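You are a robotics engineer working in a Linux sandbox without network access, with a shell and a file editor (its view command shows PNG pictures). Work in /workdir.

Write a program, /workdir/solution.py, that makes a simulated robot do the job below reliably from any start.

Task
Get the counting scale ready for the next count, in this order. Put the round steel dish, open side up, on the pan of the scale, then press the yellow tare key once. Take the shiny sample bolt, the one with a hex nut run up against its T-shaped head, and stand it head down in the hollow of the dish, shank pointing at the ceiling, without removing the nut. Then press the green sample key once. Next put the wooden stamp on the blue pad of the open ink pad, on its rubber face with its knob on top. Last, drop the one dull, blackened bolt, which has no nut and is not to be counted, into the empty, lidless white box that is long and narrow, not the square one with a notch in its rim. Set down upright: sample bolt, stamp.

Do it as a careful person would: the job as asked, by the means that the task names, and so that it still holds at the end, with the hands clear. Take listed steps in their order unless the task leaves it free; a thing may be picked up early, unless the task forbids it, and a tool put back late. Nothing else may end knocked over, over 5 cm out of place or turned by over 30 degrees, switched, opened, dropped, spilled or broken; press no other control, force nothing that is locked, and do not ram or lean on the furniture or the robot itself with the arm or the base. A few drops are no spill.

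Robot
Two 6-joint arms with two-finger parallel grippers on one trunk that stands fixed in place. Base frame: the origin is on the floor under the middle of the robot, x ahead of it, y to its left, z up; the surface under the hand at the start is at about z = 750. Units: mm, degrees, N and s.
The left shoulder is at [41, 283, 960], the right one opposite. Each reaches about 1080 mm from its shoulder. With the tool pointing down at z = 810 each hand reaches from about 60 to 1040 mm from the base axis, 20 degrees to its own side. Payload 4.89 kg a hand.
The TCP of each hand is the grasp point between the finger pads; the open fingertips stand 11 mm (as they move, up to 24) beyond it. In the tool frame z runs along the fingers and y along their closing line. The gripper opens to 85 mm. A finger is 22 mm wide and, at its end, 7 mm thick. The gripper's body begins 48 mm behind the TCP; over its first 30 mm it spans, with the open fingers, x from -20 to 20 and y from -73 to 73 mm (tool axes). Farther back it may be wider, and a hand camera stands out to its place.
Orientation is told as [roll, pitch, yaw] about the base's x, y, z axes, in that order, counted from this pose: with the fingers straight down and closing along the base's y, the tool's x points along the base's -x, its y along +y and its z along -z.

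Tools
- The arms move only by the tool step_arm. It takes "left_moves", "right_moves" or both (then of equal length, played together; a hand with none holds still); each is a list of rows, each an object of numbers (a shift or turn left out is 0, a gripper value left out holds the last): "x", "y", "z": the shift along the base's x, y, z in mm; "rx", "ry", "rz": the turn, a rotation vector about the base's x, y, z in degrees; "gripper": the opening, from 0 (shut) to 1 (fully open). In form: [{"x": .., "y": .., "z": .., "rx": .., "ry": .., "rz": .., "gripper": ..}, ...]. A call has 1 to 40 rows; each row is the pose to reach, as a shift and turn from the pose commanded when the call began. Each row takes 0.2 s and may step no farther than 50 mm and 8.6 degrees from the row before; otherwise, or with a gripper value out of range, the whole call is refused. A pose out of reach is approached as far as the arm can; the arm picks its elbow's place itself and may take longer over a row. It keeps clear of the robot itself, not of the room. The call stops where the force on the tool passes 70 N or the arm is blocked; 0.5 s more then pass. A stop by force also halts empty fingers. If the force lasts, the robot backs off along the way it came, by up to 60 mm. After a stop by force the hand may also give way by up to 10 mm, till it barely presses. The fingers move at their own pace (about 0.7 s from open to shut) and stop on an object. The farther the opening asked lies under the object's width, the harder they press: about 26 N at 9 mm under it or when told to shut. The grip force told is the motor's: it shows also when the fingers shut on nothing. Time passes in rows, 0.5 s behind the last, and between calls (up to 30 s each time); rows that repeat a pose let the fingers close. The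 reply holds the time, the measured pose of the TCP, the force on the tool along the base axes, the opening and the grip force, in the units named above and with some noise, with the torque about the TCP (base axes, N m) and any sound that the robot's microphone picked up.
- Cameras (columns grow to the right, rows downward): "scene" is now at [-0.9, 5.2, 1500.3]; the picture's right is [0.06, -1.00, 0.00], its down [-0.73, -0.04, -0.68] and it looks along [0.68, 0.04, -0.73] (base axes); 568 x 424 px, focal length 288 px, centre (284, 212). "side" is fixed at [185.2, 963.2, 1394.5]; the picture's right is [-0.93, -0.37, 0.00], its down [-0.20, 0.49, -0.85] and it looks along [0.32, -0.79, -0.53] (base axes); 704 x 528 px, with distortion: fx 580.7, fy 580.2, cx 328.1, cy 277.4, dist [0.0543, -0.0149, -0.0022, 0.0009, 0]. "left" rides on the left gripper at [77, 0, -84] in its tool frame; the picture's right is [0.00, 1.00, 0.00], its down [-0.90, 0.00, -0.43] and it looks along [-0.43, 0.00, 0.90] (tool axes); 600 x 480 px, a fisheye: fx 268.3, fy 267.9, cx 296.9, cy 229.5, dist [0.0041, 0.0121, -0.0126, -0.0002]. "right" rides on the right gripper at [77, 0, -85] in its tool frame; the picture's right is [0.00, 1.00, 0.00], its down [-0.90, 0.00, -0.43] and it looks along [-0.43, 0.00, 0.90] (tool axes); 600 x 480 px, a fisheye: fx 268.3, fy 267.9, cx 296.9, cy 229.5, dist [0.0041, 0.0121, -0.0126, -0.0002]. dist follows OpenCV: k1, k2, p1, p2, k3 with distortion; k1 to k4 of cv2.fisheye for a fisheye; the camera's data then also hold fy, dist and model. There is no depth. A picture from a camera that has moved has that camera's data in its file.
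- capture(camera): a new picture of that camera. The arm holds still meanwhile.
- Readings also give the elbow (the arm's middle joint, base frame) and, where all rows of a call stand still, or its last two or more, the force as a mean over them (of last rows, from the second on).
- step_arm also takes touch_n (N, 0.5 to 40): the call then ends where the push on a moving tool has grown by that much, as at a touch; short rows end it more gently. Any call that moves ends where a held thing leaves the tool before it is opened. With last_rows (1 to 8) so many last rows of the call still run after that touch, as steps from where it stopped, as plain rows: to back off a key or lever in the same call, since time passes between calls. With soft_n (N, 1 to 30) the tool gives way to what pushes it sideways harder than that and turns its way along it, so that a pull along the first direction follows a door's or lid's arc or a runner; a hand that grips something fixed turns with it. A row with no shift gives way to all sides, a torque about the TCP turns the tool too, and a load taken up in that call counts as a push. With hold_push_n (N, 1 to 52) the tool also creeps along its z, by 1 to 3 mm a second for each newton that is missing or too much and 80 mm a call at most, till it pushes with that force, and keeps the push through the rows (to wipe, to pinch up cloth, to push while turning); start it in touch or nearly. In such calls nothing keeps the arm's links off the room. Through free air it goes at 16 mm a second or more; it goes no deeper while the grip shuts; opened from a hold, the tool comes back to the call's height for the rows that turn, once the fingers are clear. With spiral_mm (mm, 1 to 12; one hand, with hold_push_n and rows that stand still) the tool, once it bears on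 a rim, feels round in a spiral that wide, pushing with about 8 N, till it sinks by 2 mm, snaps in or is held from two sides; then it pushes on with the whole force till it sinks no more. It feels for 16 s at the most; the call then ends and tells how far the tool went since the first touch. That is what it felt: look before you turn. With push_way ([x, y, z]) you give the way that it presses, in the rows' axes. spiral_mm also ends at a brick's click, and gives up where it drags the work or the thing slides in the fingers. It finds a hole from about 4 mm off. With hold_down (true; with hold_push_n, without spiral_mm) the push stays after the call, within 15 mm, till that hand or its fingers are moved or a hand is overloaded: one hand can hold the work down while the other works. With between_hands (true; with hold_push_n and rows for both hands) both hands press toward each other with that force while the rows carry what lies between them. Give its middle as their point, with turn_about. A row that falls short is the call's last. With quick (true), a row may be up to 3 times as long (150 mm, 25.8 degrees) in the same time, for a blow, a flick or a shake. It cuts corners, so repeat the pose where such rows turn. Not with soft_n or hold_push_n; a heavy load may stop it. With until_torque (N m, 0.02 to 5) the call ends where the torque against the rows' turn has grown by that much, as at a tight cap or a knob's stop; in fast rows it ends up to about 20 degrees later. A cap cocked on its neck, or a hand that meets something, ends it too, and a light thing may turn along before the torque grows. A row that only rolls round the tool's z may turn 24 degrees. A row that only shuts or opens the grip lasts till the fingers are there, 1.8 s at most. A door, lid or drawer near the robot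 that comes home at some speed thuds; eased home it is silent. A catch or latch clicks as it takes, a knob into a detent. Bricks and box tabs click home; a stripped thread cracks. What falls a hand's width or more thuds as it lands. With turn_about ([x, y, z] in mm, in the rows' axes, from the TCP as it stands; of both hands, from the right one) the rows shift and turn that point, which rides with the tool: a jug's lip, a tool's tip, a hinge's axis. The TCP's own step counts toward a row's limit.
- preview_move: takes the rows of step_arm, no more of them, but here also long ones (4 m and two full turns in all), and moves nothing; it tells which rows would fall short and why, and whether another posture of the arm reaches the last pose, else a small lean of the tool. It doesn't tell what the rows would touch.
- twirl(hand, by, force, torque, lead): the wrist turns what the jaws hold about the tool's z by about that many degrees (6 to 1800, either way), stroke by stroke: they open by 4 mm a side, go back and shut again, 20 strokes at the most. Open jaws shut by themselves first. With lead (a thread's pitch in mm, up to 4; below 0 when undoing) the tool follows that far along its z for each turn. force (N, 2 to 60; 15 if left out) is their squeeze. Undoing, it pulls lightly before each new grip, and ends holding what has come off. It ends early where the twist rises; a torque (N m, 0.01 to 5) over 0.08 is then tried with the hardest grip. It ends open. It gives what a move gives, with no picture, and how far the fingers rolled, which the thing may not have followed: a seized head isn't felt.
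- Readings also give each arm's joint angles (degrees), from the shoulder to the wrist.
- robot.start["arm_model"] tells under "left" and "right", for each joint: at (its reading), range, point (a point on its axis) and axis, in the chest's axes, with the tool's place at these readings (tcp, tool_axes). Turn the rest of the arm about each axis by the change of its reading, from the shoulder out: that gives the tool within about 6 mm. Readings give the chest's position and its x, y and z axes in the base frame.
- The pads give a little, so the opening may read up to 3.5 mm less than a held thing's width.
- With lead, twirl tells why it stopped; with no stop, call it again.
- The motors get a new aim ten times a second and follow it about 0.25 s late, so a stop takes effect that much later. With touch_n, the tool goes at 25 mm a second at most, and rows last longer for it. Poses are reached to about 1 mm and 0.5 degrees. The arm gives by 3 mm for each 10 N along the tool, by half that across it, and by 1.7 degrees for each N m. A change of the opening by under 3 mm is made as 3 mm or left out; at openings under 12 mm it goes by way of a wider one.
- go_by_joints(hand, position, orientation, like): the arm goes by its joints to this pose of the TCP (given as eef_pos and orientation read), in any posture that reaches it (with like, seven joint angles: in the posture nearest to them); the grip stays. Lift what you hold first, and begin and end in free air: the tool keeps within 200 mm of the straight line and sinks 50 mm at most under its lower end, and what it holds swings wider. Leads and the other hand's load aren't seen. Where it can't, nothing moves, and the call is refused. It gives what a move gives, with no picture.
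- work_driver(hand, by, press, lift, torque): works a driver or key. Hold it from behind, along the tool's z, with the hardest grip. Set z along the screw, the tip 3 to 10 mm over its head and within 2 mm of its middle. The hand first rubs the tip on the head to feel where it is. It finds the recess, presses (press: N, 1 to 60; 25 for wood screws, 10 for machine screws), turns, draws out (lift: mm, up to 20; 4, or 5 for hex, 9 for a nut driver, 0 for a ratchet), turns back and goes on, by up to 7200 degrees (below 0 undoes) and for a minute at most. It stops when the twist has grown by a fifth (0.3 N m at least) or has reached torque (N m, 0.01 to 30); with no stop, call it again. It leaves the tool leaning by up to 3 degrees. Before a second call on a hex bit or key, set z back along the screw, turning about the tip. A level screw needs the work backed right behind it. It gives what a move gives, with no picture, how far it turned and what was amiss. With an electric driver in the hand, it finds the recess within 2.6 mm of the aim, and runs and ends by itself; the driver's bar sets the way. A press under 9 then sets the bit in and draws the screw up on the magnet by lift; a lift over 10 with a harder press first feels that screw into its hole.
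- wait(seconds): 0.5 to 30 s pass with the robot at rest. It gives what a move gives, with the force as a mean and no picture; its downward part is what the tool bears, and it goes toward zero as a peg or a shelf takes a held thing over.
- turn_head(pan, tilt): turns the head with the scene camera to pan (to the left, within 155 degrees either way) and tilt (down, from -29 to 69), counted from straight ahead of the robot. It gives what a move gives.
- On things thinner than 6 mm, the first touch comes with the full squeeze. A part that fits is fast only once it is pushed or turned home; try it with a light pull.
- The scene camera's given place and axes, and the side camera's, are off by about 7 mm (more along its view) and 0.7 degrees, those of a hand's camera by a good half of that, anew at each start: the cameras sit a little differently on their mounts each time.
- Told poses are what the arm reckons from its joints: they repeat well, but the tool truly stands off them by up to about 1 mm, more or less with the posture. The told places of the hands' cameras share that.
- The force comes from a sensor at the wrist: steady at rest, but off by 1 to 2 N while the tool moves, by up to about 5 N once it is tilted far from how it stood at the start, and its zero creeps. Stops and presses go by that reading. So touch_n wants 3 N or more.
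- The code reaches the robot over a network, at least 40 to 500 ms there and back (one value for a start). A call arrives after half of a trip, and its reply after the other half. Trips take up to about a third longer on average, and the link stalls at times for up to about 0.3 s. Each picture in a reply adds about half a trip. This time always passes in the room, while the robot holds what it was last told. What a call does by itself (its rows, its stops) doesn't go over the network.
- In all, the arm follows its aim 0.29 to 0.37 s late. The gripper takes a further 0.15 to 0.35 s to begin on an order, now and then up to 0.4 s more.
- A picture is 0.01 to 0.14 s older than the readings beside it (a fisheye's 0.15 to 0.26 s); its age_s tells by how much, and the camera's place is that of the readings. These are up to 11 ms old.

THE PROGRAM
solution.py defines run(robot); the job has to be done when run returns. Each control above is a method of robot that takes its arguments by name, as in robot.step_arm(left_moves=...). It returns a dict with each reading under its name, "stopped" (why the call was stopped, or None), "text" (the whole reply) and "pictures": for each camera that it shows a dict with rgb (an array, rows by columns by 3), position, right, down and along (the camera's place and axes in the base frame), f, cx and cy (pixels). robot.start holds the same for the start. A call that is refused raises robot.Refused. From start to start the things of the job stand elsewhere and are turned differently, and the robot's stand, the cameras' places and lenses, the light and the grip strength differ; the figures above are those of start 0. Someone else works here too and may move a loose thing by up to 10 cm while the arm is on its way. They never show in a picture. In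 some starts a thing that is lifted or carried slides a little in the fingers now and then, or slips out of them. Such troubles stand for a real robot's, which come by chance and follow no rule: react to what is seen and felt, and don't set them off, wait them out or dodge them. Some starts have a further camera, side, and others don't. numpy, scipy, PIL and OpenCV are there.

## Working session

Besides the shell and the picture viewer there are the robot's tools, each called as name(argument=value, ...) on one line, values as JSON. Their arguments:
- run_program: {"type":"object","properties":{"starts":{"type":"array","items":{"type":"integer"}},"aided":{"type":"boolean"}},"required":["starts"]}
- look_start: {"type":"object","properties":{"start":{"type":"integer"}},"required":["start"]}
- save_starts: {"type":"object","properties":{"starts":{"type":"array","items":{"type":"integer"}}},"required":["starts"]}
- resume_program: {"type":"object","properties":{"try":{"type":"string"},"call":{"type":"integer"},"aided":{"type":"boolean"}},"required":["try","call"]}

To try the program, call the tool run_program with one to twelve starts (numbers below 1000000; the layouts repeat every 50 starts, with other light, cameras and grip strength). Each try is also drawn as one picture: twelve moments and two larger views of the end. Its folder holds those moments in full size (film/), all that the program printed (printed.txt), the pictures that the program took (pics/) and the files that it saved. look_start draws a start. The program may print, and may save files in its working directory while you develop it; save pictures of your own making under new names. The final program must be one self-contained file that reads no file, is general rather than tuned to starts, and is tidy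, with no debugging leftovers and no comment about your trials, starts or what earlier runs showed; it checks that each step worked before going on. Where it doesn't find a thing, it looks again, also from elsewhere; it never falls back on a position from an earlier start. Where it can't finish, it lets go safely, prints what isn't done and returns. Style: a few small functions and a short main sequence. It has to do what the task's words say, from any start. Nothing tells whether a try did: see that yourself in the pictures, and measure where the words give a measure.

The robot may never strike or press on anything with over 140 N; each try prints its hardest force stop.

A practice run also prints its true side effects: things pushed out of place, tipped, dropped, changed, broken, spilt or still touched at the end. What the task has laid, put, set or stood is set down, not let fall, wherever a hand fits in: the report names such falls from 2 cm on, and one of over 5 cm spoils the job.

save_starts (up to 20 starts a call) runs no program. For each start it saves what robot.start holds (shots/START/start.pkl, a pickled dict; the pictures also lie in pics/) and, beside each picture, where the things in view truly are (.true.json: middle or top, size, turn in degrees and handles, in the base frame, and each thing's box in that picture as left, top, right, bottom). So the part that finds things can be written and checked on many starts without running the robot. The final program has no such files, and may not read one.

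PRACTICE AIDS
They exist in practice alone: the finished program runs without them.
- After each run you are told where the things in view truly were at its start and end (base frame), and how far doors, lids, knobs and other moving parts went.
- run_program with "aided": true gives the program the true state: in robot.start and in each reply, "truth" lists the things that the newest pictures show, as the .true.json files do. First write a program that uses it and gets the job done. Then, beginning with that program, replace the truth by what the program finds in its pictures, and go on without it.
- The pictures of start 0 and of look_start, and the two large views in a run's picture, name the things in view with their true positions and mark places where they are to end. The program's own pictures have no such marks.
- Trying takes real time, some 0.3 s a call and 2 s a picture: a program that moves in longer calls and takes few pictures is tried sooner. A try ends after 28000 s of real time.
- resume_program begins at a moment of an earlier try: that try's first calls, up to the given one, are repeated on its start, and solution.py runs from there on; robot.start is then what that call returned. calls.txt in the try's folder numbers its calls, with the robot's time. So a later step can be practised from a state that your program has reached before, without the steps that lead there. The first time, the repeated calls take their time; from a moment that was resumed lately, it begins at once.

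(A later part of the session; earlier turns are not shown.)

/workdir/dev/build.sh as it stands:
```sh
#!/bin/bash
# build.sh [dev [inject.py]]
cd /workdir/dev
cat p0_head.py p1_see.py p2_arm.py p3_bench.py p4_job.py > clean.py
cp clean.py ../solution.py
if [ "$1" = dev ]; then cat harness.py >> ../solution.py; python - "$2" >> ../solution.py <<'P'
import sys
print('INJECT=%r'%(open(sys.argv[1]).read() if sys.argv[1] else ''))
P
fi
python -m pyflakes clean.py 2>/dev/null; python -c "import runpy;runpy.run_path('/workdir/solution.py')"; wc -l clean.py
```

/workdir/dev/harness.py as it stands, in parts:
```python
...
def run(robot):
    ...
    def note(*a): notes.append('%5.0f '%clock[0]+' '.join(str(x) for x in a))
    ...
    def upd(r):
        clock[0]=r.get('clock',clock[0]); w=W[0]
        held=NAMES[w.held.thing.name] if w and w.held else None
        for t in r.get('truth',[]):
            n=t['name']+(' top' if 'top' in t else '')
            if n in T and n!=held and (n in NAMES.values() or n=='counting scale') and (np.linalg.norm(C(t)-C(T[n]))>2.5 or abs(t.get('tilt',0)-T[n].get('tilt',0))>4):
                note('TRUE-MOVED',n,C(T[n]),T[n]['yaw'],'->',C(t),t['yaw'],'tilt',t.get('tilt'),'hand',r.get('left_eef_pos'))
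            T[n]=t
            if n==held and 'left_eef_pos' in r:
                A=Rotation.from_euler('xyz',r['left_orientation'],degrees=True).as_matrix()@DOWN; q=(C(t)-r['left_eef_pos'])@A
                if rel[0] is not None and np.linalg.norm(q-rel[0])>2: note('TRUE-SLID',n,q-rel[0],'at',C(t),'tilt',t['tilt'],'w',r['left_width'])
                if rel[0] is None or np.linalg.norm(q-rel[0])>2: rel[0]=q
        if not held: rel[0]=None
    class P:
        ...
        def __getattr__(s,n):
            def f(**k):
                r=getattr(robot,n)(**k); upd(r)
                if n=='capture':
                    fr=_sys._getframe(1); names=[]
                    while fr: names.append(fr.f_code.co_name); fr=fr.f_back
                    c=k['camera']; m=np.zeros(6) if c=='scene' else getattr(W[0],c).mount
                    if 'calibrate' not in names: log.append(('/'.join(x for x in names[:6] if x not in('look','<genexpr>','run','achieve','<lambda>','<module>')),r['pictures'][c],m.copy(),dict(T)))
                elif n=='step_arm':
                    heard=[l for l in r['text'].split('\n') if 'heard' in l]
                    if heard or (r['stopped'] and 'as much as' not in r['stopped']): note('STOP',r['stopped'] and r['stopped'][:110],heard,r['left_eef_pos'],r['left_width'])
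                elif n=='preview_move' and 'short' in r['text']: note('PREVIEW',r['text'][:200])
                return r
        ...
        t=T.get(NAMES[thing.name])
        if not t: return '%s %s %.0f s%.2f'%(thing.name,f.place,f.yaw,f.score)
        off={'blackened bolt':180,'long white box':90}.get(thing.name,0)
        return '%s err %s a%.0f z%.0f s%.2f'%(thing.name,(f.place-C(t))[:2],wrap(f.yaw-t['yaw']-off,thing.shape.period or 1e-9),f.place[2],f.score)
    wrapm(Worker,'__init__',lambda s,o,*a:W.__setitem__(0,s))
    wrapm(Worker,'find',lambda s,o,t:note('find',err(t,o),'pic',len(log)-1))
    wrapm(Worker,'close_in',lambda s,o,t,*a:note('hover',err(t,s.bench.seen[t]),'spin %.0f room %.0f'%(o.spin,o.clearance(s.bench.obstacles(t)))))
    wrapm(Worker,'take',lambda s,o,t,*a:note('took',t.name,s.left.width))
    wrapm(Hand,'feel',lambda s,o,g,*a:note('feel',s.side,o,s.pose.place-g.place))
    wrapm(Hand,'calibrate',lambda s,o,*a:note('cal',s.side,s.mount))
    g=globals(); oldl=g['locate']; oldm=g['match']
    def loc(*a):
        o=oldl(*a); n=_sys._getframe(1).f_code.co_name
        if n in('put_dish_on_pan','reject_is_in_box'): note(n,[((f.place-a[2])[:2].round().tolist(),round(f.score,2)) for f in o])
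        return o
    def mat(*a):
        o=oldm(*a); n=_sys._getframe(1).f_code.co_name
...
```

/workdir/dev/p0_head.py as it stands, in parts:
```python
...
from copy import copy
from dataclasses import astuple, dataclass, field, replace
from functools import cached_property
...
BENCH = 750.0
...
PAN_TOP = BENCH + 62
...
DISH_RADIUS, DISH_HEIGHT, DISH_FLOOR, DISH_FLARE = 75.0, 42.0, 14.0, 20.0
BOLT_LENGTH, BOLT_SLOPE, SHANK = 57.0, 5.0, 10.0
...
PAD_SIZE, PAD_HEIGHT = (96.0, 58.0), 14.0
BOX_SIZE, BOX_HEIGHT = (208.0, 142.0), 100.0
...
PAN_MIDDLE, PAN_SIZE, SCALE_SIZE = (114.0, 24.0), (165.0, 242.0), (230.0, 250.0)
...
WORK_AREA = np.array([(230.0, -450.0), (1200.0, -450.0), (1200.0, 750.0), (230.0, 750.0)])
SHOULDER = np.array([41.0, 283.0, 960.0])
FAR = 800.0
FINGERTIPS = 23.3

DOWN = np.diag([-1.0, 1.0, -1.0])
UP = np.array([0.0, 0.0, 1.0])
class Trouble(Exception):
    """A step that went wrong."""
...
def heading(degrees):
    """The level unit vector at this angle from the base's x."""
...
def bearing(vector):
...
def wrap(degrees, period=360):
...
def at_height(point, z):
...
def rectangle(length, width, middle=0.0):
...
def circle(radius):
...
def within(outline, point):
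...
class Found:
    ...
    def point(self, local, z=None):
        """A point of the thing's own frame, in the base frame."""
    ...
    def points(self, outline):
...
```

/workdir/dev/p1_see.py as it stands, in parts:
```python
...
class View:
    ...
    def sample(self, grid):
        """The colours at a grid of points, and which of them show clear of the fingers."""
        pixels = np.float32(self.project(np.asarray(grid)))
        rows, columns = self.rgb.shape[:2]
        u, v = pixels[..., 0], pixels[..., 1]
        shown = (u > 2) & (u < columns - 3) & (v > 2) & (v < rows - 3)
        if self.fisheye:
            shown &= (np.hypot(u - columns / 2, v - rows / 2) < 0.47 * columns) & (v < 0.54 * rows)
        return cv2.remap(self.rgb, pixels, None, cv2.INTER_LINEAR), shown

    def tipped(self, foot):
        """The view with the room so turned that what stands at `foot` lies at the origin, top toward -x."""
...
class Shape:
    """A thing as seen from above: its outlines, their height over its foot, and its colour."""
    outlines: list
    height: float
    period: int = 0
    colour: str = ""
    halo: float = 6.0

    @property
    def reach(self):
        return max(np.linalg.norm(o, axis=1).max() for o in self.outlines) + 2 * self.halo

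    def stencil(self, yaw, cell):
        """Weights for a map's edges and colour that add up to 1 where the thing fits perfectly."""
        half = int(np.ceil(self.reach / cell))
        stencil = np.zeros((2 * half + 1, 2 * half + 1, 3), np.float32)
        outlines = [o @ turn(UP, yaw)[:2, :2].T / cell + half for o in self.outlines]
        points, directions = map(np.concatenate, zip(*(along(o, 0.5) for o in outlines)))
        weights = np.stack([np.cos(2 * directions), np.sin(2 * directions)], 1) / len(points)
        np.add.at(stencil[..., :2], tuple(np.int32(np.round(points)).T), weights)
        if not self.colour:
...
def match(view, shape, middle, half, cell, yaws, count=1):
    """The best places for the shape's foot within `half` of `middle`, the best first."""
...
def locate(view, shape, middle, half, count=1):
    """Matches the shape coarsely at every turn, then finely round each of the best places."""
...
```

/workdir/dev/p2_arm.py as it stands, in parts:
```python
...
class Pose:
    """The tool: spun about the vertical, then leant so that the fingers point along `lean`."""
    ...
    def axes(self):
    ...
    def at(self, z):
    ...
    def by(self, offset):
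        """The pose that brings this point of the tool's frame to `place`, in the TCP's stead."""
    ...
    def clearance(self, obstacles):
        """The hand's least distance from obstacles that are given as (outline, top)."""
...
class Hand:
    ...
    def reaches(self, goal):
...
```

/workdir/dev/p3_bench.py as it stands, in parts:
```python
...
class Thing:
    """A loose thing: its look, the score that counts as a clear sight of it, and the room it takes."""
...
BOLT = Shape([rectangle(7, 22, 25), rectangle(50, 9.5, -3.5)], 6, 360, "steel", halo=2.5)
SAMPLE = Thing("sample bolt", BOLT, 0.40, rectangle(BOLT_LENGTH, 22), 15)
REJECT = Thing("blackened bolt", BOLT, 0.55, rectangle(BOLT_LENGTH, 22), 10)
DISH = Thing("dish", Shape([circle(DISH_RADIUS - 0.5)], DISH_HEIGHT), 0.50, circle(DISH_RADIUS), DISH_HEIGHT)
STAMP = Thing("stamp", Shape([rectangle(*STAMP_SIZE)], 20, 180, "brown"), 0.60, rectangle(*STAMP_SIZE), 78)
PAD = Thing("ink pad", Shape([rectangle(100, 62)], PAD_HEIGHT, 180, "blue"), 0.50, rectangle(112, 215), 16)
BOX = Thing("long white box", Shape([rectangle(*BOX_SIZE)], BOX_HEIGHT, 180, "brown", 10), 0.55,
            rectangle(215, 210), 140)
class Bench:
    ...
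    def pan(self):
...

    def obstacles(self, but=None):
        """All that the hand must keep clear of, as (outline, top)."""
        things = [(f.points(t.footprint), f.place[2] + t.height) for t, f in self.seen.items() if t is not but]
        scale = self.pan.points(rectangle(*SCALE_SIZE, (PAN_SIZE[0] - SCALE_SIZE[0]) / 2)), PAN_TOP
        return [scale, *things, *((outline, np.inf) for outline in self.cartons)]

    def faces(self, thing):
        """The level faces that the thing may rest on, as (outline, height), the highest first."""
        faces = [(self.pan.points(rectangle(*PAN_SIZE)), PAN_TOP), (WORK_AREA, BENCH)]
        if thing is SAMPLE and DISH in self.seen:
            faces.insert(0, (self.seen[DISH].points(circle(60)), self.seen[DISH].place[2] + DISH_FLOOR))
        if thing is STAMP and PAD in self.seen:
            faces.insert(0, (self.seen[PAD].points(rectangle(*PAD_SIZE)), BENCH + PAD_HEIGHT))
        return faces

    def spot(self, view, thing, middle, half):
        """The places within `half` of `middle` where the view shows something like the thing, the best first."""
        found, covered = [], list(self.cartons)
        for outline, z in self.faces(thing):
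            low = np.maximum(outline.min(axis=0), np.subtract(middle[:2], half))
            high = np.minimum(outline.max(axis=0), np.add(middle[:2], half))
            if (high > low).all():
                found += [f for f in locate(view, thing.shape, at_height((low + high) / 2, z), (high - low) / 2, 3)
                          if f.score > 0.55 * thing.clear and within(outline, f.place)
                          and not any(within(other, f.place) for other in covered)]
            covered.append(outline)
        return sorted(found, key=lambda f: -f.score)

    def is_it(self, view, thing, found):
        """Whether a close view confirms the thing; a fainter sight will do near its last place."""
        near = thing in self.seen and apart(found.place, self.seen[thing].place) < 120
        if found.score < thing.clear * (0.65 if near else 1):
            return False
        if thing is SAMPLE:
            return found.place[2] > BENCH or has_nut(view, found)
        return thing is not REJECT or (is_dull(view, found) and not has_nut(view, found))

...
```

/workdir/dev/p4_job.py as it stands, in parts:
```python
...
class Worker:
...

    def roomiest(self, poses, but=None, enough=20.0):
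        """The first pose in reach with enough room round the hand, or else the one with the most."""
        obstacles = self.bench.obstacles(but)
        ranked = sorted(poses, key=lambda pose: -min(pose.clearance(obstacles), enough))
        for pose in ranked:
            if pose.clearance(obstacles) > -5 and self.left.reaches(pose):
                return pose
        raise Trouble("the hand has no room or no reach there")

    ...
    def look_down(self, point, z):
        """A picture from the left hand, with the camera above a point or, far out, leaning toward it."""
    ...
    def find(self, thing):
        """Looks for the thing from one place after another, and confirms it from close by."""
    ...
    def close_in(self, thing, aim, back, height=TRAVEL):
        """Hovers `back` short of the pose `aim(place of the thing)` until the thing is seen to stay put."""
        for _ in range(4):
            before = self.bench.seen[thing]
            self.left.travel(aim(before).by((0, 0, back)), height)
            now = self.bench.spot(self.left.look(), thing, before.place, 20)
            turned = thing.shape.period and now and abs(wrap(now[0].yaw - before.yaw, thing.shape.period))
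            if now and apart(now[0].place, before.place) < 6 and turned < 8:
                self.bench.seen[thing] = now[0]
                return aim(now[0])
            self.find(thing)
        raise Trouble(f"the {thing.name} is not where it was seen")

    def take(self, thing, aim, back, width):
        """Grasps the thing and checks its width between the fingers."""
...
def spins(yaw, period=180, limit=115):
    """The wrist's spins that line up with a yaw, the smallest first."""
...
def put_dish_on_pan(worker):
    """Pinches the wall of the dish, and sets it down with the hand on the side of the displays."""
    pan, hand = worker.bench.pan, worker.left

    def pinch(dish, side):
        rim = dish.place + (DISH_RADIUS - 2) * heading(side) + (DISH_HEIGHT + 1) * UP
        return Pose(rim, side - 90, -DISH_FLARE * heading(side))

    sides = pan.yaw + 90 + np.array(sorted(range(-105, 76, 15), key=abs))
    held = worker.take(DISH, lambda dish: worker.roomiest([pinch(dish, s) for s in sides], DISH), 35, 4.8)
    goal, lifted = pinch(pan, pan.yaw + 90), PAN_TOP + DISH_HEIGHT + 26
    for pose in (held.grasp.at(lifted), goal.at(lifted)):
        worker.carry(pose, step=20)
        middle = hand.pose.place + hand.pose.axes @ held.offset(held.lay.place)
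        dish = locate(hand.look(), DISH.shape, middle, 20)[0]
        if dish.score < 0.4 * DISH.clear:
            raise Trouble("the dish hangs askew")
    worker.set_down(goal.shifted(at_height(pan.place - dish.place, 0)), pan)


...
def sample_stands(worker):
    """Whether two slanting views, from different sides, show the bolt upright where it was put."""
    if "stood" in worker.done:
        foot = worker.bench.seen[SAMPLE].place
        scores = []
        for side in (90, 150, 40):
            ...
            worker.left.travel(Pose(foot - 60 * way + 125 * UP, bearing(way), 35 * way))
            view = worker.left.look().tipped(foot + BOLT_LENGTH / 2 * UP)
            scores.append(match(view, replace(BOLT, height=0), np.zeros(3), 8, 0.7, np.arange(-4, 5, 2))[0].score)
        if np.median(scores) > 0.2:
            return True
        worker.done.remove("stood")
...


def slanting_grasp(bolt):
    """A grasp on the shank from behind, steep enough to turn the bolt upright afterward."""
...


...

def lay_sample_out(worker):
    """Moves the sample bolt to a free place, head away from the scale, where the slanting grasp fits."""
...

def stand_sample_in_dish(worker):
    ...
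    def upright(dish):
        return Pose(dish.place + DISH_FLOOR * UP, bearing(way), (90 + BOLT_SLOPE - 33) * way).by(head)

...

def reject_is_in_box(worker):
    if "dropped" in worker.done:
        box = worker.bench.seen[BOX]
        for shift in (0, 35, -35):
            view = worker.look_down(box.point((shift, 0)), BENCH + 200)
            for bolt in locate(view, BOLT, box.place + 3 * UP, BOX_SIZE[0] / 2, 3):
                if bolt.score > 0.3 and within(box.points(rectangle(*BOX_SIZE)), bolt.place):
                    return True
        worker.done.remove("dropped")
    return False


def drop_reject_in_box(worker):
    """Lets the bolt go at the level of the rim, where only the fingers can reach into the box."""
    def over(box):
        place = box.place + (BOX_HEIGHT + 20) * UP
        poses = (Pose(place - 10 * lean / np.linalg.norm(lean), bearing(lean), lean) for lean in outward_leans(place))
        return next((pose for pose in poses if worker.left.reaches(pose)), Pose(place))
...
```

View /workdir/dev/m0.png

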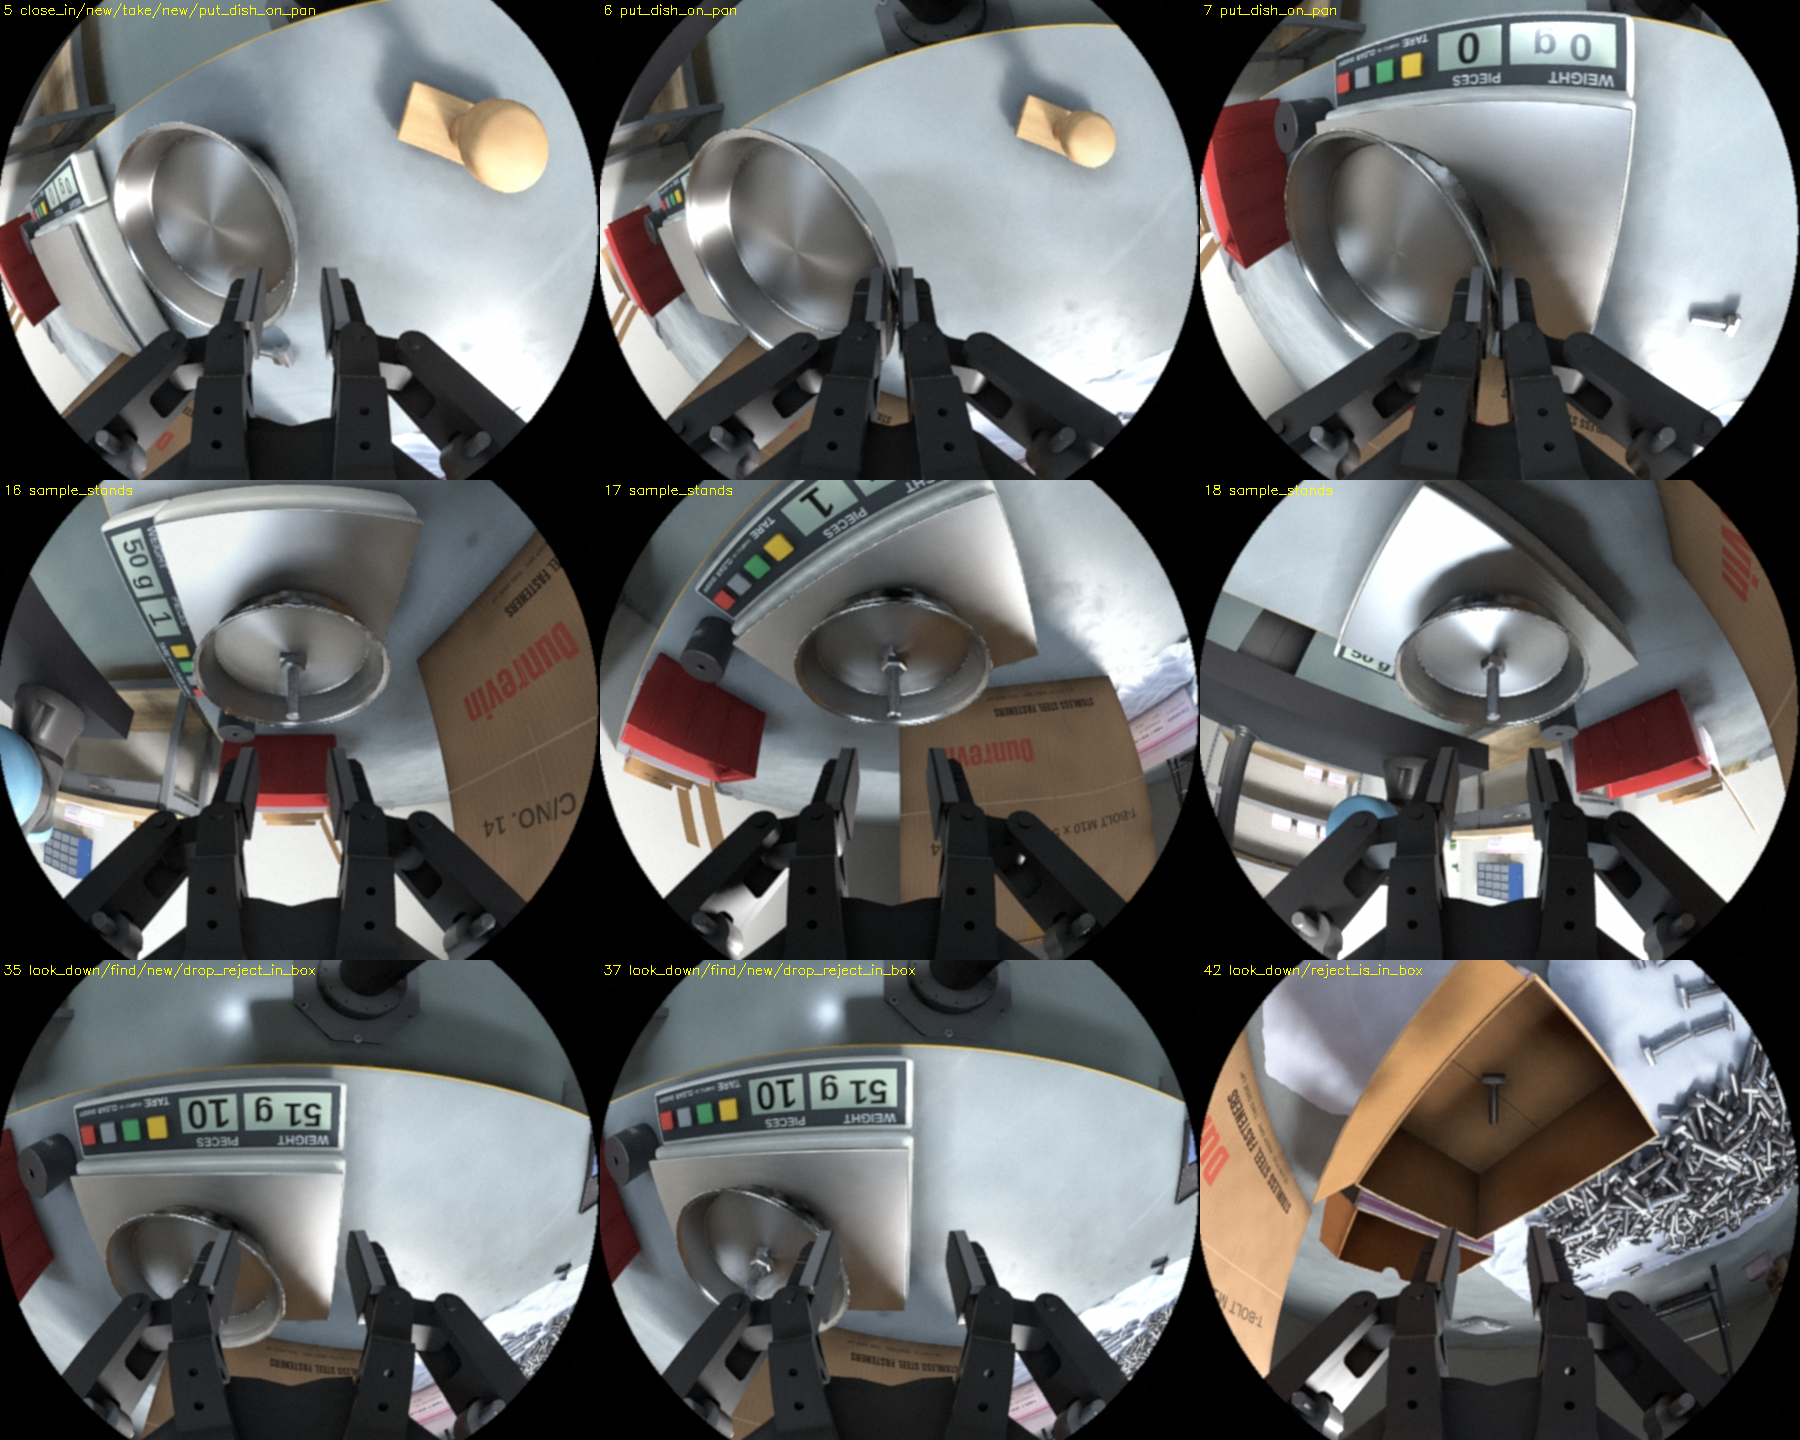

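```bash
cd /workdir/dev; cat > ed.py <<'E'
def sub(f,a,b,n=1):
    s=open('/workdir/dev/'+f).read()
    assert s.count(a)>=1,(f,a)
    assert n!=1 or s.count(a)==1,('many',f,a)
    open('/workdir/dev/'+f,'w').write(s.replace(a,b))
def between(f,a,b,new):
    s=open('/workdir/dev/'+f).read(); i=s.index(a); j=s.index(b,i) if b else len(s)
    open('/workdir/dev/'+f,'w').write(s[:i]+new+s[j:])
E
python - <<'E'
from ed import *
sub('p1_see.py','''            shown &= (np.hypot(u - columns / 2, v - rows / 2) < 0.47 * columns) & (v < 0.54 * rows)
''','''            fingers = np.where(np.abs(u - columns / 2) < 0.21 * columns, 0.54, 0.68) * rows
            shown &= (np.hypot(u - columns / 2, v - rows / 2) < 0.47 * columns) & (v < fingers)
''')
between('p3_bench.py','    def obstacles(','    def is_it(','''    def obstacles(self, but=None):
        """All that the hand must keep clear of, as (outline, top)."""
        things = [(f.points(t.footprint), f.place[2] + t.height) for t, f in self.seen.items() if t is not but]
        return [(self.scale_outline, PAN_TOP), *things, *((outline, np.inf) for outline in self.cartons)]

    def faces(self, thing):
        """The level faces that the thing may rest on, as (outline, height, outlines that cover it)."""
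        faces = [(WORK_AREA, BENCH, [self.scale_outline, *self.cartons])]
        if thing is DISH:
            faces.append((self.pan.points(rectangle(*PAN_SIZE)), PAN_TOP, []))
        if thing is SAMPLE:
            floor = self.seen[DISH].points(circle(60))
            faces += [(self.pan.points(rectangle(*PAN_SIZE)), PAN_TOP, [floor]), (floor, PAN_TOP + DISH_FLOOR, [])]
        if thing is STAMP and PAD in self.seen:
            pad = self.seen[PAD].points(rectangle(*PAD_SIZE))
            faces[0][2].append(pad)
            faces.append((pad, BENCH + PAD_HEIGHT, []))
        return faces

    def spot(self, view, thing, middle, half, share=0.6):
        """Where within `half` of `middle` the thing matches with this share of a clear score, the best first."""
        found = []
        for outline, z, covers in self.faces(thing):
            low = np.maximum(outline.min(axis=0), np.subtract(middle[:2], half))
            high = np.minimum(outline.max(axis=0), np.add(middle[:2], half))
            if (high > low).all():
                found += [f for f in locate(view, thing.shape, at_height((low + high) / 2, z), (high - low) / 2, 4)
                          if f.score > share * thing.clear and within(outline, f.place)
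                          and not any(within(cover, f.place) for cover in covers)]
        return sorted(found, key=lambda f: -f.score)

''')
sub('p3_bench.py','''    def obstacles(''','''    @property
    def scale_outline(self):
        return self.pan.points(rectangle(*SCALE_SIZE, (PAN_SIZE[0] - SCALE_SIZE[0]) / 2))

    def obstacles(''')
sub('p3_bench.py','SAMPLE = Thing(','BARE_SHANK = Shape([rectangle(40, 9.5)], 0, 180)\nSAMPLE = Thing(')
sub('p4_job.py','before.place, 20)','before.place, 20, 0.4)')
sub('p4_job.py','''            if pose.clearance(obstacles) > -5 and self.left.reaches(pose):''','''            if pose.clearance(obstacles) > -5 and self.left.reaches(pose.by((0, 0, back))):''')
sub('p4_job.py','but=None, enough=20.0):','but=None, enough=20.0, back=0.0):')
sub('p4_job.py','if dish.score < 0.4 * DISH.clear','if dish.score < 0.3 * DISH.clear')
sub('p4_job.py','''tipped(foot + BOLT_LENGTH / 2 * UP)
            scores.append(match(view, replace(BOLT, height=0), np.zeros(3), 8, 0.7, np.arange(-4, 5, 2))[0].score)''','''tipped(foot + (BOLT_LENGTH - 20) * UP)
            scores.append(match(view, BARE_SHANK, np.zeros(3), 8, 0.7, np.arange(-4, 5, 2))[0].score)''')
sub('p4_job.py','np.median(scores) > 0.2','np.median(scores) > 0.3')
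sub('p0_head.py',', field, replace',', field')
between('p4_job.py','def slanting_grasp','def lay_sample_out','''def tips_just_over(pose, ground, half_gap=0.0):
    """The pose at the height where the lowest corner of the fingertips just clears the ground."""
    corners = np.array(list(product((-11, 11), (-half_gap, half_gap), [FINGERTIPS]))) @ pose.axes.T
    return pose.at(ground + 1.8 - corners[:, 2].min())


def slanting_grasp(bolt):
    """A grasp on the shank from behind, slanting enough to turn the bolt upright afterward."""
    pose = Pose(bolt.point((-10, 0)), wrap(bolt.yaw - 180), SLANT * heading(bolt.yaw))
    return tips_just_over(pose.by((0, 0, 17)), bolt.place[2])


def take_bolt_from_above(worker, thing):
    def aim(bolt):
        outward = heading(bearing(bolt.place - SHOULDER))
        poses = [Pose(bolt.point((-2, 0)), spin, lean * outward) for lean in (0, 7) for spin in spins(bolt.yaw)]
        return worker.roomiest([tips_just_over(p.by((0, 0, 18)), bolt.place[2], 18) for p in poses], thing, 8, 85)

    return worker.take(thing, aim, 85, SHANK)


''')
sub('p4_job.py','(90 + BOLT_SLOPE - 33)','(90 + BOLT_SLOPE - SLANT)')
sub('p0_head.py','FINGERTIPS = 23.3\n','FINGERTIPS = 23.3\nSLANT = 33.0\n')
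between('p4_job.py','def reject_is_in_box','def drop_reject_in_box','''def reject_is_in_box(worker):
    if "dropped" not in worker.done:
        return False
    box = worker.find(BOX)
    inside = box.points(rectangle(*BOX_SIZE) * 0.95)
    for shift in ((0, 0), (40, 0), (-30, 25), (0, -30)):
        view = worker.look_down(box.point(shift), BENCH + 200)
        for bolt in locate(view, BOLT, box.place + 3 * UP, BOX_SIZE[0] / 2, 4):
            if bolt.score > 0.5 and within(inside, bolt.place):
                return True
    if within(inside, worker.bench.seen[REJECT].place):
        raise Trouble("the blackened bolt is not to be seen in the box")
    worker.done.remove("dropped")
    return False


''')
sub('harness.py',"if n==held and 'left_eef_pos' in r:","if n==held and 'left_eef_pos' in r and r['left_width']<w.held.width+8:")
sub('harness.py',"if heard or (r['stopped']","if (heard and 'click' not in heard[0]) or (r['stopped']")
sub('harness.py',"note('feel',s.side,o,s.pose.place-g.place)","note('feel',s.side,o,s.pose.place-g.place,'click'*('click' in s.readings['text']))")
E
./build.sh dev
```

```text
982 clean.py
```

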